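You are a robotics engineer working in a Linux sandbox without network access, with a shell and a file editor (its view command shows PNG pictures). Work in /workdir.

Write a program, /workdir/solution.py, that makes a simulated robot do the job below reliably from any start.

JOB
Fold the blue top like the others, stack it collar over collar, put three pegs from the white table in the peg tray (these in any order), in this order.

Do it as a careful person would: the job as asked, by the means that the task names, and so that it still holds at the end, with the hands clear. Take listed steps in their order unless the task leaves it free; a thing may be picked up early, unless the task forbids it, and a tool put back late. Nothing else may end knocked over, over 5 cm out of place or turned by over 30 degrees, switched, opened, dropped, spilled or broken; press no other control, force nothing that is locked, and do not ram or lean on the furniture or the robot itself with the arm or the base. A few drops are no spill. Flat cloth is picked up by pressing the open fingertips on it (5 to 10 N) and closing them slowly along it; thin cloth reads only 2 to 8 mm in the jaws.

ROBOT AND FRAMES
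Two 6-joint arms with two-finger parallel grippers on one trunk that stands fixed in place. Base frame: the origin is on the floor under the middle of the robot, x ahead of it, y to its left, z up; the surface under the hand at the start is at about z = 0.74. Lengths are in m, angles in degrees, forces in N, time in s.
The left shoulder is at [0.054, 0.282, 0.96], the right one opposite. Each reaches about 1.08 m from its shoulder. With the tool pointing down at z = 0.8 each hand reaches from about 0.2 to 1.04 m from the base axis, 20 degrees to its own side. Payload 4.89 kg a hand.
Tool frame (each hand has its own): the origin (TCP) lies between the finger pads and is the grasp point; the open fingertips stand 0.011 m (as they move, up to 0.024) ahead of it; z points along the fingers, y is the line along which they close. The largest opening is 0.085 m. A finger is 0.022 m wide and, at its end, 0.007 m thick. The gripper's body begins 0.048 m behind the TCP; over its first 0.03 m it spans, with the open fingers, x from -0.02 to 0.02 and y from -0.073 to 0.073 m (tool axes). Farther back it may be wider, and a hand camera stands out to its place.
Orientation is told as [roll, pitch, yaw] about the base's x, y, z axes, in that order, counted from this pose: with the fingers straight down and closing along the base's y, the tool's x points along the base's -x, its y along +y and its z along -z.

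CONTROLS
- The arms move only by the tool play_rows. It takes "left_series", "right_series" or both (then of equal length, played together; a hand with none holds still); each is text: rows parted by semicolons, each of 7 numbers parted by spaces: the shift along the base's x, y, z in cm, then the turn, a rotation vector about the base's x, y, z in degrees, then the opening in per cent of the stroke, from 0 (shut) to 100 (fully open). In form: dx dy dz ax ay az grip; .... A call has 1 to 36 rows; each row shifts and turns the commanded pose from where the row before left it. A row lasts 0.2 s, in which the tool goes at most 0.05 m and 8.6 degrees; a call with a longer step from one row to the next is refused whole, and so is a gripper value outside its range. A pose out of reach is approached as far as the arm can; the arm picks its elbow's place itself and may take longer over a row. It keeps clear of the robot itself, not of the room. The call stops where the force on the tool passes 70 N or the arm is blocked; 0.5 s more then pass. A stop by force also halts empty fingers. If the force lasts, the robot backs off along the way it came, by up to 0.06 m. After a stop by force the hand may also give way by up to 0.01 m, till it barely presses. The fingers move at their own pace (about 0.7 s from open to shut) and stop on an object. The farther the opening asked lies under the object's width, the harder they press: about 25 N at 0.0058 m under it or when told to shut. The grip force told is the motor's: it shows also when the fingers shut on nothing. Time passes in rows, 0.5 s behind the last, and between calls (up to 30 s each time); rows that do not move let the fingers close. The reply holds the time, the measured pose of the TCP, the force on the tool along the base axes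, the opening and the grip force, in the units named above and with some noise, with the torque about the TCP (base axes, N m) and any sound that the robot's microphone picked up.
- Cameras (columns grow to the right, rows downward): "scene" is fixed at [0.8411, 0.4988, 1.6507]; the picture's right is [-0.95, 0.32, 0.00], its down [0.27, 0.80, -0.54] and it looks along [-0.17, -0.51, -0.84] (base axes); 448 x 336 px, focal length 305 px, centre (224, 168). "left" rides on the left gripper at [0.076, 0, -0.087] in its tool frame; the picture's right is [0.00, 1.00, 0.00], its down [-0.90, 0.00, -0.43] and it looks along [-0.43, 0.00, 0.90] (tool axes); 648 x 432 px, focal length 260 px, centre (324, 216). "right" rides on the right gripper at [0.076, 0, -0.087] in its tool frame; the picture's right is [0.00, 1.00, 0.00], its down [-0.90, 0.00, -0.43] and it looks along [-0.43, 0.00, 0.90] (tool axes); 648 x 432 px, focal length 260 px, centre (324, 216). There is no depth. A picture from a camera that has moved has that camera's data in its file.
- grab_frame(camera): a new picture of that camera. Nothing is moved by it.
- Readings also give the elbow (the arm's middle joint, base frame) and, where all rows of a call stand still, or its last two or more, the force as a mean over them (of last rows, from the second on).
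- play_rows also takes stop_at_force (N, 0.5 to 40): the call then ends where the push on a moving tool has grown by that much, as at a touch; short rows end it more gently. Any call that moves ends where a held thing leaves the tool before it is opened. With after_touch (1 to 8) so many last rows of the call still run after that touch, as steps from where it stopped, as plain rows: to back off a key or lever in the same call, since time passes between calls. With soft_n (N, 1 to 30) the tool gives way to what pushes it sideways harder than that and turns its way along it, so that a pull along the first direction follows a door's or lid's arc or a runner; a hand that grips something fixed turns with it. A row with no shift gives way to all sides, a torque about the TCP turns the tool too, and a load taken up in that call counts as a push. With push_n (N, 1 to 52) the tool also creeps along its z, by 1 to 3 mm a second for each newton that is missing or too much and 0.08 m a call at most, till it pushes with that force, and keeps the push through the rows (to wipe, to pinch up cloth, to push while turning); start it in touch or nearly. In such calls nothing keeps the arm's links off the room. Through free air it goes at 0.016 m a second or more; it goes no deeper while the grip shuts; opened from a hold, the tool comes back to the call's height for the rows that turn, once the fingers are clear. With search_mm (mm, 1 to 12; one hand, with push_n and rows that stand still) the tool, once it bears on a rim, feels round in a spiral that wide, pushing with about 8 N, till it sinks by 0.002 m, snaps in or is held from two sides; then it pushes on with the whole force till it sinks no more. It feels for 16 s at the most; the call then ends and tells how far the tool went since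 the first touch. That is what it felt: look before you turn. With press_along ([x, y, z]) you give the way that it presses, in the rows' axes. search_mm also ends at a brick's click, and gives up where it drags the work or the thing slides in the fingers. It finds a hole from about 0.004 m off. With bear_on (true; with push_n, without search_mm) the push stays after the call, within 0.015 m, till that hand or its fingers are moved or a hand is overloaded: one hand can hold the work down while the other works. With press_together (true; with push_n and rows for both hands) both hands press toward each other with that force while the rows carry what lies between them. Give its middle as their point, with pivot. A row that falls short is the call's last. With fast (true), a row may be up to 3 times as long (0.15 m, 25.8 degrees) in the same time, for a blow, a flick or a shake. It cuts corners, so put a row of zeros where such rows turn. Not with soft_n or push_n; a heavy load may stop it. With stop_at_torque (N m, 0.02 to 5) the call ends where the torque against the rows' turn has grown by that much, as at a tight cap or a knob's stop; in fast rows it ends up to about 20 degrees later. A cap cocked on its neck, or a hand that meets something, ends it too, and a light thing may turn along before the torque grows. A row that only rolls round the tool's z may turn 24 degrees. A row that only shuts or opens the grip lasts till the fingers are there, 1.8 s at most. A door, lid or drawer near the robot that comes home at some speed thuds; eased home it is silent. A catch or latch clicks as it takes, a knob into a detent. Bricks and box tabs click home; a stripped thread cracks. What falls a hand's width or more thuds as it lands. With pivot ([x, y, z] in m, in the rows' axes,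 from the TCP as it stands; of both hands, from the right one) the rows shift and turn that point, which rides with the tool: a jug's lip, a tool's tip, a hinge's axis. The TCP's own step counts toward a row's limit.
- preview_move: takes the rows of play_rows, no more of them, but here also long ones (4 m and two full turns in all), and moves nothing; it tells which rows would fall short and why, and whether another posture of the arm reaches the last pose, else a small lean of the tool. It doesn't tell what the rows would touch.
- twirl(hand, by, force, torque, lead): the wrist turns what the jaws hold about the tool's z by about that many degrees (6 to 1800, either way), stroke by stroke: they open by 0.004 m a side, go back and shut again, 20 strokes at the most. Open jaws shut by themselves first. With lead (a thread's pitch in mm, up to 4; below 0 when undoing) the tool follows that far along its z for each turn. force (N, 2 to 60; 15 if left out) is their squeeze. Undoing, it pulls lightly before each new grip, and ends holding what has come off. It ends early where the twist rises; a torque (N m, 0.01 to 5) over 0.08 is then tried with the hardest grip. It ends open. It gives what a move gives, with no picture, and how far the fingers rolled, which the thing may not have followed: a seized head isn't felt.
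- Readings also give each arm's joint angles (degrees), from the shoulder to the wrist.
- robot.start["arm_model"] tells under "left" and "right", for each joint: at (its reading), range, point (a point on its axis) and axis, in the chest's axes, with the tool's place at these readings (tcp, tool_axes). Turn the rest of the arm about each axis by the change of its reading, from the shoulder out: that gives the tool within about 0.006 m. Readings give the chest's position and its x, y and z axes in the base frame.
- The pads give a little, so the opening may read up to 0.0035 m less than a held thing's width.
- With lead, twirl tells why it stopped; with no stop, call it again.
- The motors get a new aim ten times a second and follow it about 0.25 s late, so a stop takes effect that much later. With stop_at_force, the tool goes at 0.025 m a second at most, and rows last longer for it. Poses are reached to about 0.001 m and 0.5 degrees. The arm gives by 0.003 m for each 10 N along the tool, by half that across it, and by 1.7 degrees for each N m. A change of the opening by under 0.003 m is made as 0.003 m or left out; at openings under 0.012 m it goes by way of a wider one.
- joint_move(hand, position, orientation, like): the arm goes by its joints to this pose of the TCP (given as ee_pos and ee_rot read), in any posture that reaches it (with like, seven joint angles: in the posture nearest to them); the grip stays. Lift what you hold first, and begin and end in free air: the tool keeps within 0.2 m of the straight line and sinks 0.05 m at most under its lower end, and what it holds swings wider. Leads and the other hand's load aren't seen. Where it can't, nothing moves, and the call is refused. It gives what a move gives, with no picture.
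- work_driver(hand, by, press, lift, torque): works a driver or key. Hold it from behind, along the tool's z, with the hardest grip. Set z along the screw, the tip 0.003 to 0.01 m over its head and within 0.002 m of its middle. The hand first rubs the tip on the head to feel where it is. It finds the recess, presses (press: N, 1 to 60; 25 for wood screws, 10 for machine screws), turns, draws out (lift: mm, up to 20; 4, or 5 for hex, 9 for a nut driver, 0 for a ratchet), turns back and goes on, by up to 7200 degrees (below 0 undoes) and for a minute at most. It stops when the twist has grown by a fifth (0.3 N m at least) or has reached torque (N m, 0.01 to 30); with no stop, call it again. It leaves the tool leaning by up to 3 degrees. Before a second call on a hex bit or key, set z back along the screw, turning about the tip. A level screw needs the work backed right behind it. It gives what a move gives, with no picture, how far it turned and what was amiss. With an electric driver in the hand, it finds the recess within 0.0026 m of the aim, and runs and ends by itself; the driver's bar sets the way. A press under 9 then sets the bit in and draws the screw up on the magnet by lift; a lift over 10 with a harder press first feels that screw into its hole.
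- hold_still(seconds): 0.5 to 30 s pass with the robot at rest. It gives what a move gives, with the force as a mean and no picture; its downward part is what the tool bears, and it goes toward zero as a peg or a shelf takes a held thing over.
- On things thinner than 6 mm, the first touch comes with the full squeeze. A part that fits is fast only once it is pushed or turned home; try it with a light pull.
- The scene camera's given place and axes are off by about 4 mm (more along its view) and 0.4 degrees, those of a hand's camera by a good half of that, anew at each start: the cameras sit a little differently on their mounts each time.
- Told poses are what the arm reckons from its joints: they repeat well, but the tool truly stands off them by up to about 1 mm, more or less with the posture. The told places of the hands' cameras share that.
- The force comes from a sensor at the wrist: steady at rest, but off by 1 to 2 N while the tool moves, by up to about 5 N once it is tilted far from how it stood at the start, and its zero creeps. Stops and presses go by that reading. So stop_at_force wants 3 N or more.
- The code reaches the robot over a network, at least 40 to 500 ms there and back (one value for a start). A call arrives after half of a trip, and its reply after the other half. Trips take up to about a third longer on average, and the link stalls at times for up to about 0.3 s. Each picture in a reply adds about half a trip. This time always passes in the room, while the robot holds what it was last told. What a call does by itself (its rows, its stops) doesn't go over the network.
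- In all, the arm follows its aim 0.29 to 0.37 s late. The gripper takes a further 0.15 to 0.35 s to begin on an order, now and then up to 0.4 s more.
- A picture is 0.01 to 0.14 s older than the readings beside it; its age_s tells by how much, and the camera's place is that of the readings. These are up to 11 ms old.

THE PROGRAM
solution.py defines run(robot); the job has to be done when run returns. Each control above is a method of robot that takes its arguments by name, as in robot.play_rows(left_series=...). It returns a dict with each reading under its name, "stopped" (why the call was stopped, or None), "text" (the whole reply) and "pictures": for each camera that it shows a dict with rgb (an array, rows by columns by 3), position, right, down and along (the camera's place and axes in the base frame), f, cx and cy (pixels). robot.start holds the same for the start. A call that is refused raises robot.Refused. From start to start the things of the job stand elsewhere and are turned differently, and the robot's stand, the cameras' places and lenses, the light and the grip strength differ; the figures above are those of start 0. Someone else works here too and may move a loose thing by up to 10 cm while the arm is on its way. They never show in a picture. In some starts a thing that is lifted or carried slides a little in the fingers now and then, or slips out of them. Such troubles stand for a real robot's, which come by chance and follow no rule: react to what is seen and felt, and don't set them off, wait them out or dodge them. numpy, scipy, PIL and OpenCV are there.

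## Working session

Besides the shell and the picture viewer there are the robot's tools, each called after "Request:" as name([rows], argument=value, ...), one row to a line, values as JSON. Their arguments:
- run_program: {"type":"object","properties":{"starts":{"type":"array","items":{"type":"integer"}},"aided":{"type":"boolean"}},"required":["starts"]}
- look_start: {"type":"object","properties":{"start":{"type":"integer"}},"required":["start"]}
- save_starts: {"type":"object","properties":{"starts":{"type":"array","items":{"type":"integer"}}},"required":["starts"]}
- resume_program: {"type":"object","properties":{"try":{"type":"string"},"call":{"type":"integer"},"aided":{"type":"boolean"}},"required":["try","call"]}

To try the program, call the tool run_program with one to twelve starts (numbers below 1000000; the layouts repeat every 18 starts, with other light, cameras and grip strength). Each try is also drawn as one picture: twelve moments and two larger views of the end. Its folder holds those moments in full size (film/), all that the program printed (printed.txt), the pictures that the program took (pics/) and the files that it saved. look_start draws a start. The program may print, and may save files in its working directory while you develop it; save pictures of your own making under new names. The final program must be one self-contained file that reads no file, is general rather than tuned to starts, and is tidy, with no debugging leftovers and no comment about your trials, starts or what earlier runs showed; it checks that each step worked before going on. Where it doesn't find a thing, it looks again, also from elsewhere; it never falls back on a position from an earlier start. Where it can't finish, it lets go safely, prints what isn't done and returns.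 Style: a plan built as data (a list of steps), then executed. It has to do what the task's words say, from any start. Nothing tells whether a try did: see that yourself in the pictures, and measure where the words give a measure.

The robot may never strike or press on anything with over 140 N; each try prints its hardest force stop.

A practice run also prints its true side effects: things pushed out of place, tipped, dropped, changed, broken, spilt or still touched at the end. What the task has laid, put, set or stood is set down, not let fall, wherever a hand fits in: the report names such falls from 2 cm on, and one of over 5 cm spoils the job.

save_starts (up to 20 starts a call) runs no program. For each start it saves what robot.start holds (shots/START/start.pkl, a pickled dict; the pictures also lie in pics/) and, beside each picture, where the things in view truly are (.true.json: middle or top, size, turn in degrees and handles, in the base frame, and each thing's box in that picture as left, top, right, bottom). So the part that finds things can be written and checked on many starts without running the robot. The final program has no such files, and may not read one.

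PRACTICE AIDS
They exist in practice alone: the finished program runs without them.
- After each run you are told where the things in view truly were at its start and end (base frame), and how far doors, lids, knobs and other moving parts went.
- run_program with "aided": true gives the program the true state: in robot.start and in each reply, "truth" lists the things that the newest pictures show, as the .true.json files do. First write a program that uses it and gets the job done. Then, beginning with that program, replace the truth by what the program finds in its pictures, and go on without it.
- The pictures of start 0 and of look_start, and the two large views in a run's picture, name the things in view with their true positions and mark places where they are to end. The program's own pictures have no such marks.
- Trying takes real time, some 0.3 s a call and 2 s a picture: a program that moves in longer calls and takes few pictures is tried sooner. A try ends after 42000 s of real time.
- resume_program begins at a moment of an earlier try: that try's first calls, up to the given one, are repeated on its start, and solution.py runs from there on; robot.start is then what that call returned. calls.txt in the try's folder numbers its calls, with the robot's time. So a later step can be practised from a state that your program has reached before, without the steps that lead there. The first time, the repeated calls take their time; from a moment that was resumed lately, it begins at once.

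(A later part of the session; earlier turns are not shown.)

```bash
cd /workdir; ls; ls src dev; wc -l src/*.py; cat build.sh; cat src/d_job.py
```

```text
build.sh
dev
pics
runs
shots
solution.py
src
start0
dev:
base.py
core.py
e1.py
e2.py
e3.py
e4.py
e5.py
e6.py
fake.py
harness.py
m2.py
mock.py
picsof.py
r1.py
r2.py
r3.py
r4.py
sheet.py
st.py
stages.py
sumlog.sh
surv.py
tops.py
tr.py
truth.py
viz.py

src:
a_arms.py
b_vision.py
c_layout.py
d_job.py
  237 src/a_arms.py
  274 src/b_vision.py
   72 src/c_layout.py
  737 src/d_job.py
 1320 total
cd /workdir; cat src/a_arms.py src/b_vision.py src/c_layout.py src/d_job.py "$@" > solution.py


# ---------------------------------------------------------------- handling

class Failed(Exception):
    """A step could not be carried through."""


@dataclass
class Spot:
    """A place to pinch on the edge of the cloth."""
    edge: object
    inward: object
    yaw: float              # of the two yaws that fit, the one nearer to this is taken
    lean: object = (0, 0)


class Peg(Frame):
    """A peg and the height of what it lies on."""

    def __init__(self, frame, ground):
        super().__init__(frame.origin, frame.turn)
        self.ground = ground


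class Box(Frame):
    """The basket or the tray; once it has been slid away, home is where it belongs."""

    def __init__(self, frame, size, rim, hand, find):
        super().__init__(frame.origin, frame.turn)
        self.size, self.rim, self.hand, self.find, self.home = size, rim, hand, find, None

    def move_to(self, frame):
        super().__init__(frame.origin, frame.turn)

    def see(self, pictures):
        """Takes its place from the pictures. Returns whether it shows in them."""
        frame = self.find(pictures)
        if frame:
            self.move_to(frame)
        return frame is not None


def abreast(frame, a, z, apart, yaws=None, lean=None):
    """Waypoints for both hands, side by side across the frame's first axis."""
    return {h: To(pulled_in(h, frame.at(a, SIDE[h] * apart / 2), z, -frame.u), z, yaws and yaws[h], lean) for h in HANDS}


def together(*stages):
    return {h: [stage[h] for stage in stages] for h in stages[0]}


def release(hand, xy, z, way, gap=0.018):
    """Waypoints that open the jaws a little and comb the held edge flat along way."""
    end = pulled_in(hand, xy + way * 0.04, z + 0.004, -direction(heading(hand, xy)))
    return [To(xy + way * 0.002, z, jaws=gap, rows=2), To(xy + way * 0.005, rows=2), To(end, z + 0.004, rows=3), To(z=z + 0.07)]


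class Worker:
    """Looking, pinching and carrying at the table."""

    def __init__(self, robot):
        self.arms = Arms(robot)
        self.edge, self.end = 0.2, 0.65     # near edge and left end of the table: the tightest until they are seen

    def go(self, ways, **options):
        stopped = self.arms.move(ways, **options)
        if stopped:
            raise Failed(stopped)

    def holds(self, hand):
        asked = self.arms.aim[hand][6]
        return asked < 0.012 and self.arms.width(hand) > 1.2 * asked + 0.0008

    def carry(self, ways, hands=None):
        """Moves and makes sure that the hands still hold what they held."""
        self.go(ways)
        for hand in hands or ways:
            if not self.holds(hand):
                raise Failed('the %s hand lost its hold' % hand)

    def rise(self, hand):
        return To(z=max(self.arms.z(hand), 0.9))

    def aside(self, hand, y):
        """Waypoint for an idle hand while the other one works as far across as y."""
        side = SIDE[hand]
        y = min(side * max(side * y + 0.42, 0.3), self.end - 0.15)
        return To([np.clip(self.arms.xy(hand)[0], 0.48, 0.7), y], 1.08, -45 * side, (0, 0), STROKE)

    def peer(self, hand, point, z, also=None):
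        """Picture from above point (or as near to it as the upright hand gets), the other hand out of the way."""
        xy = upright_at(hand, [point[0], min(point[1], self.end - 0.15)], z)
        across = min([point[1], (point if also is None else also)[1]], key=lambda y: SIDE[hand] * y)
        self.go({hand: [self.rise(hand), To(xy, z, heading(hand, xy), (0, 0), STROKE)],
                 other(hand): [self.rise(other(hand)), self.aside(other(hand), across)]})
        return self.arms.picture(hand)

    def look_for(self, hand, point, z, see):
        """What see(pictures) makes out from above point; it looks again from other places if that is nothing."""
        for shift, up in (((0, 0), 0), ((0, 0.1), 0.1), ((-0.05, -0.1), 0.1), ((0.1, 0), 0.15)):
            found = see([self.peer(hand, point + shift, z + up)])
            if found:
                return found
        raise Failed('it is not to be seen near (%.2f, %.2f)' % tuple(point))

    def overlook(self, frame, a, apart=0.38, first=None):
        """Pictures from both hands, on either side of a point of the frame's axis."""
        over = abreast(frame, a, 1.13, apart, {h: frame.turn - 90 * SIDE[h] for h in HANDS}, (0, 0))
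        ways = {h: list((first or {}).get(h, [self.rise(h)])) for h in HANDS}
        for h in HANDS:
            over[h].jaws = STROKE
            ways[h] += [To()] * (max(map(len, ways.values())) - len(ways[h]))
        self.go({h: ways[h] + [over[h]] for h in HANDS})
        return [self.arms.picture(h) for h in HANDS]

    def cloth(self, pictures, z=TABLE + 0.005):
        top = Shape(pictures, blue, z, GRID[..., 0] > self.edge - 0.12)
        if top.area < 0.008:
            raise Failed('the blue top is not in view')
        return top

    def pinch(self, spots, opening=0.036, level=TABLE):
        """Presses the open fingertips on the cloth's edge and shuts them along it. Returns the points now held."""
        held, nearest = {}, self.edge + 0.012 if level == TABLE else 0
        for attempt in range(3):
            press, shut = {}, {}
            for hand, spot in spots.items():
                inward = unit(spot.inward)
                line, lean = flat_grip(hand, spot.edge + inward * (opening - 0.008), level + 0.01, inward, np.asarray(spot.lean, float))
                tilt = math.radians(np.linalg.norm(lean))
                middle = spot.edge + inward * (max(0.012, (opening / 2 - 0.008) * (line @ inward)) + 0.006 * attempt)
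                middle[0] = max(middle[0], nearest + abs(line[0]) * opening / 2)
                held[hand] = middle + line * opening / 2 * (1 if line @ inward > 0.5 else 0.5)
                lead = unit(lean) * 0.008 if tilt > 0.1 else 0
                z = level + 0.011 * math.sin(tilt) - 0.0007 * attempt
                low = z - (TIP - fingertip_lead(opening)) * math.cos(tilt) - 0.0003
                press[hand] = [To(middle + lead, low + 0.07, jaw_yaw(line, spot.yaw), lean, opening), To(z=low + 0.012, rigid=True),
                               *(To(z=low + above, rigid=True) for above in (0.004, 0.001, 0))]
                shut[hand] = [To(held[hand] + lead, z + 0.0002, jaws=0, rows=5, rigid=True),
                              To(z=z + 0.0017, rows=3, rigid=True), To(z=z + 0.014, rows=2, rigid=True)]
            if self.arms.move({h: press[h] + shut[h] for h in spots}):
                level += 0.001
                self.go({h: [To(z=self.arms.z(h) + 0.003, jaws=opening, rows=3), To(z=level + 0.07)] for h in spots})
            spots = {h: spot for h, spot in spots.items() if not self.holds(h)}
            if not spots:
                return held
        raise Failed('the cloth does not come up in the fingers')

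    def stretch(self, apart):
        """Draws the hands apart until they are that far apart or the cloth between them is taut. Returns their distance."""
        left, right = self.arms.xy('left'), self.arms.xy('right')
        if np.linalg.norm(left - right) > apart - 0.012:
            return apart
        ends = {h: (left + right) / 2 + unit(left - right) * SIDE[h] * apart / 2 for h in HANDS}
        taut = self.arms.move({h: [To(ends[h])] for h in HANDS}, stop_at_force=4)
        return np.linalg.norm(self.arms.xy('left') - self.arms.xy('right')) - 0.008 if taut else apart

    def slide(self, box, goal):
        """Slides an open box by one of its walls to goal(), which is asked for once the box has been looked at."""
        hand, target = box.hand, None
        for _ in range(4):
            self.look_for(hand, box.origin, box.rim + 1.3 * box.size[1], box.see)
            target = target or goal()
            turn = wrap(target.turn - box.turn, 180)
            if np.linalg.norm(box.origin - target.origin) < 0.02 and abs(turn) < 8:
                return
            wall = (0.004 - box.size[1] / 2) * np.sign(box.v[1])
            yaw = jaw_yaw(box.v, heading(hand, box.origin))
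            self.go({hand: [To(box.at(0, wall), box.rim + 0.06, yaw, jaws=0.05), To(z=box.rim - 0.005)]})
            self.go({hand: [To(z=box.rim - 0.02)]}, stop_at_force=5)
            self.go({hand: [To(z=box.rim - 0.0199, jaws=0, rows=4)]})
            way = []
            if self.holds(hand):
                box.home = box.home or Frame(box.origin, box.turn)
                box.move_to(Frame(target.origin, box.turn + turn))
                way = [To(box.at(0, wall), box.rim - 0.019, yaw + turn, step=0.025)]
            self.go({hand: way + [To(z=box.rim - 0.0189, jaws=0.03, rows=3), To(z=box.rim + 0.1)]})
        raise Failed('the thing does not slide to its place')

    def let_go(self, over):
        """Sets down whatever the hands hold, opens them and lifts them clear."""
        arms = self.arms
        holding = [h for h in HANDS if self.holds(h)]
        if holding:
            places = np.array([arms.xy(h) for h in holding])
            if max(arms.z(h) for h in holding) > 0.86:
                shift = over - places.mean(0)
                arms.move({h: [self.rise(h), To(arms.xy(h) + shift, 0.83, lean=(0, 0))] if h in holding
                           else [self.rise(h), self.aside(h, over[1])] for h in HANDS})
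            arms.move({h: [To(z=TABLE + 0.008)] for h in holding}, stop_at_force=4)
        arms.move({h: [To(jaws=max(arms.aim[h][6], 0.04), rows=3), To(z=max(arms.z(h), 0.95), lean=(0, 0))] for h in HANDS})


# ---------------------------------------------------------------- the steps

K = dict(line=0.096, roll=0.07, short=0.048, open=0.065, foot=0.01, bow=1.3, low=0.85, drag_z=0.9)
SURVEY_POSES = [((0.42, 0.42), (0.42, -0.25), 1.25, 0), ((0.58, 0.42), (0.58, -0.3), 1.15, 90),
                ((0.55, 0.35), (0.55, -0.15), 1.15, -60), ((0.6, 0.2), (0.6, -0.55), 1.15, 0)]


class Job(Worker):
    """Each step raises Failed where it cannot go on, and returns a complaint where its result is not good."""

    def __init__(self, robot):
        super().__init__(robot)
        self.table = self.pile = self.tray = self.basket = None
        self.line = self.place = self.busy = self.tray_spot = None
        self.top = self.frame = self.size = self.corner = None
        self.in_basket, self.stacked, self.pegs_in = True, False, 0

    # -- the table

    def survey(self):
        pictures = []
        for left, right, z, yaw in SURVEY_POSES:
            self.go({'left': [To(left, z, -yaw, (0, 0), STROKE)], 'right': [To(right, z, yaw, (0, 0), STROKE)]})
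            pictures += [self.arms.picture(h) for h in HANDS]
            if len(pictures) < 4:
                continue
            heap = Shape(pictures, blue, TABLE + 0.04)
            if heap.area < 0.01:
                continue
            self.edge, self.end = find_table(pictures, heap.points.mean(0) - np.outer([0, 0.6], Y))
            self.table = Frame([self.edge, self.end] + TABLE_SIZE * [0.5, -0.5], 0)
            within = footprint(self.table, TABLE_SIZE + 0.04)
            self.pile, tray = find_pile(pictures, within, rough=True), find_tray(pictures, within, rough=True)
            if self.pile and tray:
                self.tray = Box(tray, TRAY_SIZE, TRAY_RIM, 'right', lambda seen: find_tray(seen, within))
                self.basket = Box(Frame(heap.points.mean(0), 0), BASKET_SIZE, BASKET_RIM, 'left', lambda seen: find_basket(seen, self.basket.origin))
                self.see_pile()
                if not self.tray.see(pictures):
                    self.look_for('right', tray.origin, 1.0, self.tray.see)
                return self.share_out_table()
        raise Failed('the top, the pile or the tray is not to be seen')

    def share_out_table(self):
        """Chooses where to spread and fold the top, and a place for the tray if it stands in the way."""
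        pile, tray = footprint(self.pile, FOLDED_SIZE + 0.015), footprint(self.tray, TRAY_SIZE)
        folded = rectangle(FOLDED_SIZE).T
        for tray_stays in (True, False):
            taken = pile | tray if tray_stays else pile
            self.place, self.line = folding_place(self.edge, self.pile, taken), spreading_place(self.edge, taken)
            lane = swept(self.pile.at(*folded), self.pile.at(*folded) + 0.2 * self.pile.v, self.place.at(folded[0] + 0.33, folded[1]))
            self.busy = (pile | lane | cells_of(self.place.at(*WHOLE.T)) | cells_of(self.line.at(WHOLE[:, 0] - 0.1, WHOLE[:, 1]))
                         | (GRID[..., 1] > self.line.origin[1] - 0.2))
            if not (lane & tray).any():
                break
        if not tray_stays:
            from_pile = clearance(pile)
            passable = np.all([sample(from_pile, self.tray.origin + (GRID - self.tray.origin) * t) > 0.075 for t in np.arange(0.3, 1, 0.1)], axis=0)
            self.tray_spot = nearest_cell((clearance(self.busy) > 0.08) & footprint(self.table, TABLE_SIZE - 0.12) & passable
                                          & (distance('right', GRID) < 0.92), self.tray.origin)

    def loose_pegs(self, pictures):
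        """The pegs that are not in the tray, each with the height of what it lies on."""
        from_pile, top = self.pile.outside(GRID, FOLDED_SIZE), PILE_TOP + 0.02 * self.stacked
        on_table = footprint(self.table, TABLE_SIZE - 0.02) & ~footprint(self.tray, TRAY_SIZE + 0.01) & (from_pile > 0.015)
        return ([Peg(peg, TABLE) for peg in find_pegs(pictures, TABLE, on_table)]
                + [Peg(peg, top) for peg in find_pegs(pictures, top, from_pile < -0.022, least=0.7)])

    def scan_for_pegs(self, wanted):
        """Looks over the table, from further places while fewer loose pegs than wanted show."""
        pictures = []
        for shift, apart in ((0.05, 0.6), (0.4, 0.45), (-0.15, 0.45)):
            y = min(self.pile.origin[1] + shift, self.end - 0.45)
            pictures += self.overlook(Frame((np.clip(self.edge + 0.2, 0.48, 0.75), max(y, -0.3)), 0), 0, apart)
            self.tray.see(pictures)
            pegs = self.loose_pegs(pictures)
            if len(pegs) >= wanted:
                break
        return pegs

    def take_peg(self, peg, destination):
        """Picks up the peg with the hand that reaches both it and the destination best. Returns that hand."""
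        hand = min(HANDS, key=lambda h: max(0.86, *distance(h, [peg.origin, destination])) + 0.001 * SIDE[h])
        pegs = self.loose_pegs([self.peer(hand, peg.origin, peg.ground + 0.19, destination)])
        if not pegs:
< truncated lines 327-513 >
        self.carry({h: [To(arms.xy(h) - 0.04 * was.u, 0.86)] for h in HANDS})
        apart = self.stretch(0.296)
        self.carry(together(abreast(place, 0.2, 1.04, apart, yaws, (0, 0)), abreast(place, 0.01, 1.25, apart),
                            abreast(place, -0.005, 1.22, apart), abreast(place, 0.04, 1.16, apart),
                            abreast(place, 0.409, 0.83, apart), abreast(place, 0.458, 0.757, apart)))
        combs = {h: release(h, arms.xy(h), 0.757, unit(place.u + SIDE[h] * place.v)) for h in HANDS}
        self.top = self.cloth(self.overlook(place, 0.22, first=combs))
        on_table = WHOLE if place.origin[0] > self.edge - 0.015 else BELOW_SHOULDERS
        self.frame, share = self.top.fit(on_table, place.turn + np.arange(-18, 19, 6))
        self.dev_note('share', share)
        if share < 0.65 or self.top.area < 0.15:
            return 'the top does not lie flat'
        return None

    # -- folding

    def fold_in(self, hand, held):
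        """Waypoints that carry the held edge over the fold line of its side, and waypoints that let it go."""
        frame, side = self.frame, SIDE[hand]
        a, b = frame.local(held)
        flap = max(abs(b) - K['line'], 0.02)
        start, way = self.arms.xy(hand), -side * frame.v
        z = TABLE + 0.022 + 0.03 * flap
        end = pulled_in(hand, frame.at(a, side * (K['line'] - flap + 0.008)), z, -frame.u)
        arc = [To(start + (end - start) * along, z + flap * height, lean=(0, 0), step=0.035)
               for along, height in ((0.15, 0.35), (0.5, 0.62), (0.85, 0.35), (1, 0))]
        return arc, release(hand, end, z, way, 0.016)

    def wide_places(self, at, reach):
        """For each side that stands out beyond its fold line within reach of at: the point of the outline to take it by."""
        a, b = self.frame.local(self.top.rim).T
        near, places = np.abs(a - at) < reach, {}
        for h in HANDS:
            out = near & (b * SIDE[h] > K['line'] + 0.034)
            if out.sum() > 8:
                places[h] = self.top.rim[out][np.argmax((b * SIDE[h] - 1.2 * np.abs(a - at))[out])]
        return places

    def fold_sides(self, spots):
        """Pinches the sides of the top at once and folds them in, one after the other."""
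        frame = self.frame
        for h in set(HANDS) - set(spots):
            self.go({h: [self.aside(h, frame.at(0.24, 0)[1])]})
        held, comb = self.pinch(spots, 0.038), {}
        if 'right' in held:
            arc, comb['right'] = self.fold_in('right', held['right'])
            self.carry({'right': arc, **({'left': [To(lean=-frame.v * 12), To(lean=-frame.v * 26)]} if 'left' in held else {})})
        if 'left' in held:
            if comb:
                self.go({'right': comb.pop('right') + [To(frame.at(frame.local(held['right'])[0], -0.42), 0.95, lean=(0, 0))]})
            arc, comb['left'] = self.fold_in('left', held['left'])
            self.carry({'left': arc})
        self.top = self.cloth(self.overlook(frame, 0.24, first=comb))

    def fold_hems(self):
        frame, spots = self.frame, {}
        local = frame.local(self.top.rim)
        for h, point in self.wide_places(HEM[0] - 0.04, 0.04).items():
            side, a = SIDE[h], frame.local(point)[0]
            while a > 0.36 and not reaches(h, frame.at(a, side * 0.06), TABLE + 0.022):
                a -= 0.005
            spots[h] = Spot(frame.at(a, side * np.max(side * local[np.abs(local[:, 0] - a) < 0.008, 1])), -side * frame.v, frame.turn)
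        if spots:
            self.fold_sides(spots)
        return 'a corner of the hem still sticks out' if self.wide_places(HEM[0] - 0.02, 0.03) else None

    def fold_sleeves(self):
        frame = self.frame
        spots = {h: Spot(cuff, unit(self.top.inward(cuff) - SIDE[h] * frame.v), frame.turn) for h, cuff in self.wide_places(0.16, 0.16).items()}
        if spots:
            self.fold_sides(spots)
        return 'a sleeve still sticks out' if self.wide_places(0.16, 0.16) else None

    def strip(self):
        """Frame along the middle of the top once its sides are folded in."""
        a, b = self.frame.local(self.top.rim).T
        middles = [self.frame.at(at, np.mean([np.median(b[(np.abs(a - at) < 0.07) & (b * side > 0)]) for side in (1, -1)]))
                   for at in (0.15, 0.36)]
        return Frame(middles[0] - 0.15 * unit(middles[1] - middles[0]), angle(middles[1] - middles[0]))

    def take_end(self, frame, end, opening):
        """Pinches the far (1) or near (-1) end of the top with both hands. Returns where along the frame they hold it, and how far apart."""
        local, spots = frame.local(self.top.rim), {}
        for h in HANDS:
            b = SIDE[h] * 0.08
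            a = end * np.max(end * local[np.abs(local[:, 1] - b) < 0.012, 0], initial=-0.15)
            spots[h] = Spot(frame.at(a, b), -end * frame.u, frame.turn - 90 * SIDE[h], -SIDE[h] * frame.v * 12)
        overhangs = min(spot.edge[0] for spot in spots.values()) < self.edge + 0.02
        held = self.pinch(spots, opening, TABLE + 0.0015 * overhangs)
        left, right = frame.local([held[h] for h in HANDS])
        return (left[0] + right[0]) / 2, max(left[1] - right[1] + 0.008, 0.164)

    def end_ways(self, frame, apart, stages, turn=0):
        """Waypoints (along the frame, height) for the hands that hold an end of the top."""
        return {h: [To(pulled_in(h, frame.at(a, SIDE[h] * apart / 2), z, -frame.u), z, self.arms.yaw(h) + turn, -SIDE[h] * frame.v * 12, step=0.04)
                    for a, z in stages] for h in HANDS}

    def fold_in_half(self):
        """Rolls the shoulders over onto the hem, low down so that the sleeves stay in."""
        arms, strip, z = self.arms, self.strip(), TABLE + 0.038
        local = strip.local(self.top.rim)
        hem = np.median(local[(np.abs(local[:, 1]) < 0.07) & (local[:, 0] > 0.3), 0])
        start, apart = self.take_end(strip, -1, 0.048)
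        overhang = self.edge - strip.origin[0]
        if overhang > 0.03:
            drawn = overhang + 0.025
            self.carry(self.end_ways(strip, apart, [(start + 0.02, TABLE + 0.045), (start + drawn - 0.02, TABLE + 0.045), (start + drawn, TABLE + 0.024)]))
            combs = {h: release(h, arms.xy(h), TABLE + 0.024, -strip.u, 0.024) for h in HANDS}
            self.top = self.cloth(self.overlook(strip, 0.24, first=combs))
            _, apart = self.take_end(strip, -1, 0.048)
            start = 0.06
        back = 0
        while max(distance(h, strip.at(hem - back, SIDE[h] * 0.08)) for h in HANDS) > 0.98 and strip.at(-back, 0)[0] > 0.36:
            back += 0.005
        self.dev_note('strip', strip.origin, float(strip.turn), 'hem', hem, 'start', start, 'overhang', overhang, 'back', back)
        start, end, height = start - back - 0.006 * (back > 0), hem - back - K['short'], TABLE + K['roll']
        self.carry(self.end_ways(strip, apart, [(start, TABLE + 0.024), (start + 0.045, height), (end - 0.035, height), (end, z)]))
        combs = {h: release(h, arms.xy(h), z, strip.u, 0.024) for h in HANDS}
        return self.measure(self.overlook(strip, end - 0.06, first=combs), strip.u)

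    def measure(self, pictures, along, z=TABLE + 0.015):
        """Finds the folded top. Returns what is wrong with its size or shape."""
        self.top = self.cloth(pictures, z)
        self.frame, self.size = self.top.box(along)
        if np.abs(self.size - FOLDED_SIZE + 0.007).max() > 0.022 or self.top.area < 0.85 * self.size.prod():
            return 'the folded top measures %.3f by %.3f m' % tuple(self.size)
        return None

    # -- stacking

    def see_pile(self):
        self.pile = self.look_for('right', self.pile.origin, 1.08, lambda seen: find_pile(seen, footprint(self.table, TABLE_SIZE)))

    def free_hand_for(self, *points):
        """The hand that reaches these points best, the other one having made way."""
        hand = min(HANDS, key=lambda h: distance(h, points).max() + 0.05 * SIDE[h])
        across = min((p[1] for p in points), key=lambda y: SIDE[hand] * y)
        self.go({other(hand): [self.rise(other(hand)), self.aside(other(hand), across)], hand: [self.rise(hand), To(points[0], 0.95)]})
        return hand

    def see_stack(self):
        return self.measure([self.peer('right', self.pile.origin, 1.08)], self.pile.u, PILE_TOP + 0.012)

    def carry_onto_pile(self):
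        """Lets the folded top hang from its collar end and lays it on the pile, the fold first."""
        arms, bundle, length = self.arms, self.frame, self.size[0]
        self.see_pile()
        self.go({h: [To(upright_at(h, bundle.at(0.08, 0.15 * SIDE[h]), 0.95), 0.95, bundle.turn - 90 * SIDE[h])] for h in HANDS})
        pile = self.pile
        held, apart = self.take_end(bundle, 1, K['open'])
        hang, turn, z = held + length / 2, pile.turn - bundle.turn, PILE_TOP + 0.026
        self.carry(self.end_ways(bundle, apart, [(held - 0.015, TABLE + 0.06), (held - 0.5 * hang, TABLE + 0.85 * hang), (held - 0.8 * hang, PILE_TOP + hang + 0.03)]))
        foot = held - hang + K['foot']
        way = [(foot, PILE_TOP + hang + 0.03), (foot, PILE_TOP + hang + 0.005)]
        way += [(foot + (held - foot) * along, z + (PILE_TOP + hang - z) * (1 - along ** K['bow'])) for along in np.arange(0.125, 1.01, 0.125)]
        shared = sum(reaches('left', pile.at(a, apart / 2), height) for a, height in way)
        self.dev_note('carry', held, hang, apart, shared)
        ways = self.end_ways(pile, apart, way, turn)
        self.carry({h: ways[h][:shared] for h in HANDS})
        self.stacked = True
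        self.go({'left': release('left', arms.xy('left'), arms.z('left'), pile.u, 0.035),
                 'right': ways['right'][shared:][-1:] + release('right', ways['right'][-1].xy, z, pile.u, 0.035)})
        return self.see_stack()

    def pull_onto_pile(self):
        """Draws the folded top onto the pile by its side."""
        arms, bundle = self.arms, self.frame
        self.see_pile()
        pile, local = self.pile, bundle.local(self.top.rim)
        edge = bundle.at(0, local[np.abs(local[:, 0]) < 0.015, 1].min())
        hand = self.free_hand_for(edge, pile.at(0, -0.15))
        line, _ = flat_grip(hand, edge + bundle.v * 0.042, TABLE + 0.01, bundle.v, np.zeros(2))
        held = self.pinch({hand: Spot(edge - bundle.u * 0.025 * (line @ bundle.u), bundle.v, bundle.turn)}, 0.05)[hand]
        a, b = bundle.local(held) + [-0.002, -0.012]
        yaw, z = arms.yaw(hand) + pile.turn - bundle.turn, PILE_TOP + 0.022
        self.carry({hand: [To(held - bundle.v * 0.02, K['low']), To(pile.at(a, 0.13), K['low'], yaw, (0, 0)), To(pile.at(a, 0.03), K['drag_z']),
                           To(pile.at(a, b + 0.02), PILE_TOP + 0.055, step=0.03), To(pile.at(a, b), z, rows=2)]})
        self.go({hand: release(hand, arms.xy(hand), z, -pile.v, 0.035)})
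        self.stacked = True
        return self.see_stack()

    def stack_edges(self):
        """The top's edge at two places of each side of the pile: (how far it stops short, the point, the way out)."""
        pile, edges = self.pile, []
        local = pile.local(self.top.rim)
        for axis, way in enumerate((pile.u, pile.v)):
            for sign in (-1, 1):
                for across in (-0.07, 0.07):
                    near = local[np.abs(local[:, 1 - axis] - across) < 0.012]
                    if len(near) == 0:
                        raise Failed('the top lies beside the pile')
                    point = near[np.argmax(sign * near[:, axis])]
                    edges.append((FOLDED_SIZE[axis] / 2 - 0.007 * (axis == 0) - sign * point[axis], pile.at(*point), sign * way))
        return edges

    def tug(self, edge, way, length):
        """Draws an edge of the stacked top outward."""
        hand = self.free_hand_for(edge)
        self.pinch({hand: Spot(edge, -way, heading(hand, edge))}, 0.044, PILE_TOP + 0.002)
        end, z = self.arms.xy(hand) + way * length, PILE_TOP + 0.022
        self.carry({hand: [To(end - way * length / 2, PILE_TOP + 0.04), To(end, z, rows=2)]})
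        self.go({hand: release(hand, end, z, way, 0.035)})

    def square_up(self):
        for tugs in range(5):
            short, edge, way = max(self.stack_edges(), key=lambda e: e[0])
            if short < 0.014:
                return None
            if tugs < 4:
                self.tug(edge, way, short + 0.004)
                self.see_stack()
        return 'the top does not lie square on the pile'


# ---------------------------------------------------------------- the plan

@dataclass(frozen=True)
class Step:
    name: str
    action: object
    tries: int = 3
    back_to: object = None      # the action to take up again after a failure (by default this step's own)
    tidying: bool = False       # done even when an earlier step has been given up


PLAN = [
    Step('find the things on the table', Job.survey),
    Step('put pegs that are in the way aside', Job.park_pegs, tries=6),
    Step('slide the basket out of the way', Job.make_room),
    Step('take the top by a corner', Job.take_corner),
    Step('take the opposite corner', Job.take_opposite_corner, back_to=Job.take_corner),
    Step('take both sleeves', Job.take_sleeves, back_to=Job.take_corner),
    Step('lay the top face down', Job.lay_by_sleeves, back_to=Job.take_corner),
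    Step('lay the top out flat', Job.lay_by_hem, back_to=Job.take_corner),
    Step('fold the sides in', Job.fold_hems, back_to=Job.take_corner),
    Step('fold the sleeves in', Job.fold_sleeves, back_to=Job.take_corner),
    Step('fold the top in half', Job.fold_in_half, back_to=Job.take_corner),
    Step('stack the top on the pile', Job.pull_onto_pile, back_to=Job.take_corner),
    Step('square it up with the pile', Job.square_up, back_to=Job.take_corner),
    Step('put the basket back', Job.put_back, tidying=True),
    Step('put the pegs in the tray', Job.fill_tray, tries=6, tidying=True),
    Step('take the hands away', Job.withdraw, tidying=True),
]


def run(robot):
    job = Job(robot)
    actions = [step.action for step in PLAN]
    tried, open_points = Counter(), {}
    index, given_up = 0, False
    while index < len(PLAN):
        step = PLAN[index]
        index += 1
        if given_up and (not step.tidying or job.tray is None):
            open_points[step.name] = 'not begun'
            continue
        failed = False
        try:
            complaint = step.action(job)
        except Failed as failure:
            complaint, failed = str(failure), True
            job.let_go(job.line.at(0.2, 0) if job.line else np.array([0.6, 0.0]))
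        open_points[step.name] = complaint
        if complaint:
            tried[step] += 1
            if tried[step] < step.tries:
                index = actions.index(step.back_to or step.action)
            else:
                given_up = given_up or failed
    for name, complaint in open_points.items():
        if complaint:
            print('Not done: %s (%s)' % (name, complaint))
```

```bash
cd /workdir; sed -n 290,485p src/d_job.py
```

```text
        self.go({hand: [To(xy, max(self.arms.z(hand), 0.83), yaw), To(z=z + 0.022)]})
        if self.arms.width(hand) < 0.012:
            raise Failed('the peg slipped out of the fingers')
        self.arms.move({hand: [To(z=z)]}, stop_at_force=4)
        self.go({hand: [To(jaws=width + 0.006, z=self.arms.z(hand) + 0.0001, rows=3), To(z=0.86)]})

    def park_pegs(self):
        """Moves the pegs that lie where the top is to be folded; they go into the tray only after the stacking."""
        for _ in range(6):
            pegs = self.scan_for_pegs(PEGS)
            corners = self.tray.at(*rectangle(TRAY_SIZE).T)
            tray = swept(corners, corners + (0 if self.tray_spot is None else self.tray_spot - self.tray.origin))
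            free = clearance(self.busy if self.tray_spot is None else self.busy | tray)
            in_the_way = [p for p in pegs if sample(free, p.at(np.array([-0.038, 0, 0.038]), 0)).min() < 0.03]
            if not in_the_way:
                return None
            for peg in in_the_way:
                taken = self.busy | tray
                for neighbour in pegs:
                    taken = taken | footprint(neighbour, (0.076, 0.022))
                spot = nearest_cell((clearance(taken) > 0.075) & footprint(self.table, TABLE_SIZE - 0.11)
                                    & (distance('right', GRID) < 0.86) & (GRID[..., 0] > 0.36), (peg.origin + self.tray.origin) / 2)
                if spot is None:
                    raise Failed('there is no room to put a peg aside')
                hand = self.take_peg(peg, spot)
                self.carry({hand: [To(z=0.83)]})
                self.set_peg_down(hand, spot, self.arms.yaw(hand), TABLE + 0.0055)
                peg.origin = spot
        raise Failed('pegs stay in the way')

    def make_room(self):
        """Slides the basket, and the tray if need be, out of the way."""
        def clear_of_top():
            needed = max(self.line.origin[1] + 0.28, self.place.at(*WHOLE.T)[:, 1].max() + 0.02)
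            if self.basket.at(*rectangle(BASKET_SIZE - 0.02).T)[:, 1].min() > needed:
                return Frame(self.basket.origin, self.basket.turn)
            y = np.clip(needed + BASKET_SIZE[1] / 2, self.basket.origin[1], self.end - BASKET_SIZE[1] / 2 + 0.01)
            return Frame((self.basket.origin[0], y), 0)

        if self.tray_spot is not None:
            self.slide(self.tray, lambda: Frame(self.tray_spot, self.tray.turn))
        self.slide(self.basket, clear_of_top)

    def put_back(self):
        for box in (self.basket, self.tray):
            if box.home:
                self.slide(box, lambda: box.home)
                box.home = None

    def fill_tray(self):
        slots = np.array([0.026, -0.026, 0.0])
        for _ in range(2 * PEGS):
            pegs = self.scan_for_pegs(PEGS - self.pegs_in)
            if not pegs:
                return None if self.pegs_in >= PEGS else 'only %d pegs were found' % self.pegs_in
            for peg in sorted(pegs, key=lambda p: np.linalg.norm(p.origin - self.tray.origin)):
                hand = self.take_peg(peg, self.tray.origin)
                self.carry({hand: [To(z=0.83), To(self.tray.origin, 0.95, heading(hand, self.tray.origin))]})
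                picture = self.arms.picture(hand)
                self.tray.see([picture])
                level, _ = colour_map([picture], orange, TABLE + 0.015)
                filled = [(sample(level, self.tray.at(*np.mgrid[s - 0.01:s + 0.011:CELL, -0.03:0.03:CELL])) > 0.4).mean() for s in slots]
                slot = np.argmin(np.maximum(filled, 0.15))
                self.go({hand: [To(z=0.83)]})
                self.set_peg_down(hand, self.tray.at(slots[slot], 0), jaw_yaw(self.tray.u, self.arms.yaw(hand)),
                                  TABLE + (0.011 if slots[slot] else 0.017))
                self.pegs_in += 1
        raise Failed('pegs stay outside the tray')

    def withdraw(self):
        self.go({h: [self.rise(h), To([0.48, 0.3 * SIDE[h]], 1.08, 0, (0, 0), STROKE)] for h in HANDS})

    # -- spreading the top

    def lane(self):
        """x and y of the middle of the line along which the hanging top is laid out."""
        return max(self.edge + 0.19, 0.5), self.line.origin[1]

    def take_corner(self):
        """The left hand lets the top hang and lays it down; the right hand takes the end that hung lowest."""
        arms, (x, y) = self.arms, self.lane()
        if self.in_basket:
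            picture = self.peer('left', self.basket.origin, 1.1, (x, y - 0.08))
            heap = self.cloth([picture], TABLE + 0.04)
            self.in_basket = self.basket.outside(heap.points.mean(0), BASKET_SIZE) < 0
        if self.in_basket:
            basket = self.basket
            basket.see([picture])
            xy = basket.origin if heap.inside(basket.origin)[0] > 0.04 else heap.points.mean(0)
            self.go({'left': [To(xy, 0.86, wrap(basket.turn, 180), jaws=0.06)], 'right': [To([x, y - 0.38], 1.02, 90)]})
            lift = [To(z=TABLE + 0.026), To(xy + Y * 0.004, TABLE + 0.027, jaws=0, rows=3), To(z=TABLE + 0.03, rows=4), To(xy - Y * 0.05, 1.076)]
            lay = [To([x, y - 0.08], 1.056, 0), To([x, y - 0.06], 0.996), To([x, y + 0.18], 0.836)]
        else:
            top = self.cloth(self.overlook(self.line, 0.2))
            corner = top.extreme(Y - X) if self.corner is None else top.rim[np.linalg.norm(top.rim - self.corner, axis=1).argmin()]
            self.corner = None
            self.go({'right': [To([x, min(corner[1], y - 0.08) - 0.38], 1.02, 90)]})
            self.pinch({'left': Spot(corner, top.inward(corner), heading('left', corner))})
            lift = [To(z=0.85), To([x, y - 0.1], 1.1), To([x, y - 0.18], 1.31, 0, direction(heading('left', [x, y - 0.18])) * 40)]
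            lay = [To(rows=2), To([x, y - 0.16], 1.27), To([x, y + 0.24], 0.82, lean=(0, 0))]
        self.carry({'left': lift + lay, 'right': [To()] * (len(lift) + 2) + [To([x, y - 0.08], 1.05)]}, ['left'])
        self.in_basket = False
        top, hand = self.cloth([arms.picture('right')]), arms.xy('left')
        rim = top.rim[top.rim[:, 1] < hand[1] - 0.05]
        if len(rim) == 0:
            raise Failed('the top did not trail out')
        end = rim[np.linalg.norm(rim - hand, axis=1).argmax()]
        end = top.extreme(end - hand, end)
        inward = unit(top.inward(end) + unit(hand - end))
        self.pinch({'right': Spot(end, inward, angle(inward) - 90)})

    def take_opposite_corner(self):
        """The right hand lets the top hang from its corner; the left hand takes the sleeve that hangs lowest."""
        arms, (x, y) = self.arms, self.lane()
        high = pulled_in('right', np.array([x, y + 0.15]), 1.34, -Y)
        for twist in (-35, -75):
            self.carry({'right': [To(z=arms.z('right') + 0.04), To(high - Y * 0.12, 0.98),
                                  To(high, 1.31, twist, direction(heading('right', high)) * 50), To(rows=2),
                                  To(high - Y * 0.01, 1.25), To(high - Y * 0.35, 0.976, lean=(0, 0))],
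                        'left': [To(jaws=0.06, rows=3), To([x - 0.05, min(y + 0.42, self.end - 0.15)], 1.02, -90), To(jaws=STROKE),
                                 To(), To(), To(high)]}, ['right'])
            top = self.cloth([arms.picture('left')])
            end = top.extreme(Y)
            tip = top.extreme([-1, 0.5], end, 0.17)
            flank = top.rim[(top.rim[:, 1] < tip[1]) & (top.rim[:, 1] > tip[1] - 0.17) & (top.rim[:, 0] < end[0] + 0.05)]
            hull = cv2.convexHull(top.rim.astype('f4'))
            armpit = max((cv2.pointPolygonTest(hull, tuple(map(float, p)), True) for p in flank), default=0)
            if armpit > 0.014:
                break
        inward = top.inward(tip)
        self.pinch({'left': Spot(tip, inward, angle(inward) + 90)})

    def take_sleeves(self):
        """Lays the top down by its diagonal, which shows the other sleeve, and takes that with the right hand."""
        arms = self.arms
        line = Frame((max(self.edge + 0.015, 0.35), self.line.origin[1]), 0)
        level = {h: 0 for h in HANDS}
        self.carry(together(abreast(line, 0.34, 1.116, 0.44), abreast(line, 0.41, 1.076, 0.46, level),
                            abreast(line, 0.07, 0.806, 0.456, lean=(0, 0)), abreast(line, 0, 0.756, 0.456)))
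        self.go({'right': release('right', arms.xy('right'), 0.756, -X) + [To(upright_at('right', line.at(0.23, -0.09), 1.13), 1.13, 90, jaws=STROKE)]})
        top = self.cloth([arms.picture('right')])
        frame, share = top.fit(half(1, FLANK), range(180, 270, 8))
        tip = top.extreme(frame.v, frame.at(*CUFF_TOP), 0.06)
        apart = np.linalg.norm(tip - arms.xy('left'))
        if share < 0.5 or not 0.35 < apart < 0.56:
            self.corner = top.extreme(X)
            raise Failed('the second sleeve does not show')
        self.pinch({'right': Spot(tip, -frame.v, angle(-frame.v) - 90)})

    def lay_by_sleeves(self):
        """Lets the top hang from its sleeves and lays it down, the hem away from the robot."""
        arms, line = self.arms, self.line
        apart = min(np.linalg.norm(arms.xy('left') - arms.xy('right')) - 0.004, 0.475)
        level = {h: 0 for h in HANDS}
        self.carry(together({h: To(z=0.8) for h in HANDS}, abreast(line, 0.25, 1.1, apart - 0.01, level, (15, 0)),
                            abreast(line, 0.42, 1.17, apart, lean=(25, 0)), abreast(line, 0.42, 1.14, apart),
                            abreast(line, 0.09, 0.84, apart, lean=(0, 0)), abreast(line, 0, 0.757, apart)))
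        self.top = self.cloth(self.overlook(line, 0.17, first={h: release(h, arms.xy(h), 0.757, -X) for h in HANDS}))
        self.frame = line
        if len(self.top.marks) > 100:
            self.corner = self.top.extreme(-Y)
            raise Failed('the top lies face up')

    def lay_by_hem(self):
        """Lets the top hang from the corners of its hem and lays it out flat, face down, on the folding place."""
        arms, top, was, place = self.arms, self.top, self.frame, self.place
        yaws = {h: place.turn - 45 * SIDE[h] for h in HANDS}
        far = top.rim[top.rim @ was.u > (top.rim @ was.u).max() - 0.13]
        spots = {}
        for h in HANDS:
            out = was.u + 0.75 * SIDE[h] * was.v
            corner = top.extreme(out, far[np.argmax(far @ out)], 0.02)
            spots[h] = Spot(corner, top.inward(corner), yaws[h])
        if np.linalg.norm(spots['left'].edge - spots['right'].edge) < 0.2:
            raise Failed('the hem is bunched')
        self.pinch(spots)
        self.carry({h: [To(arms.xy(h) - 0.04 * was.u, 0.86)] for h in HANDS})
        apart = self.stretch(0.296)
        self.carry(together(abreast(place, 0.2, 1.04, apart, yaws, (0, 0)), abreast(place, 0.01, 1.25, apart),
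                            abreast(place, -0.005, 1.22, apart), abreast(place, 0.04, 1.16, apart),
                            abreast(place, 0.409, 0.83, apart), abreast(place, 0.458, 0.757, apart)))
        combs = {h: release(h, arms.xy(h), 0.757, unit(place.u + SIDE[h] * place.v)) for h in HANDS}
        self.top = self.cloth(self.overlook(place, 0.22, first=combs))
        on_table = WHOLE if place.origin[0] > self.edge - 0.015 else BELOW_SHOULDERS
        self.frame, share = self.top.fit(on_table, place.turn + np.arange(-18, 19, 6))
        self.dev_note('share', share)
        if share < 0.65 or self.top.area < 0.15:
            return 'the top does not lie flat'
        return None

    # -- folding

    def fold_in(self, hand, held):
        """Waypoints that carry the held edge over the fold line of its side, and waypoints that let it go."""
        frame, side = self.frame, SIDE[hand]
        a, b = frame.local(held)
```

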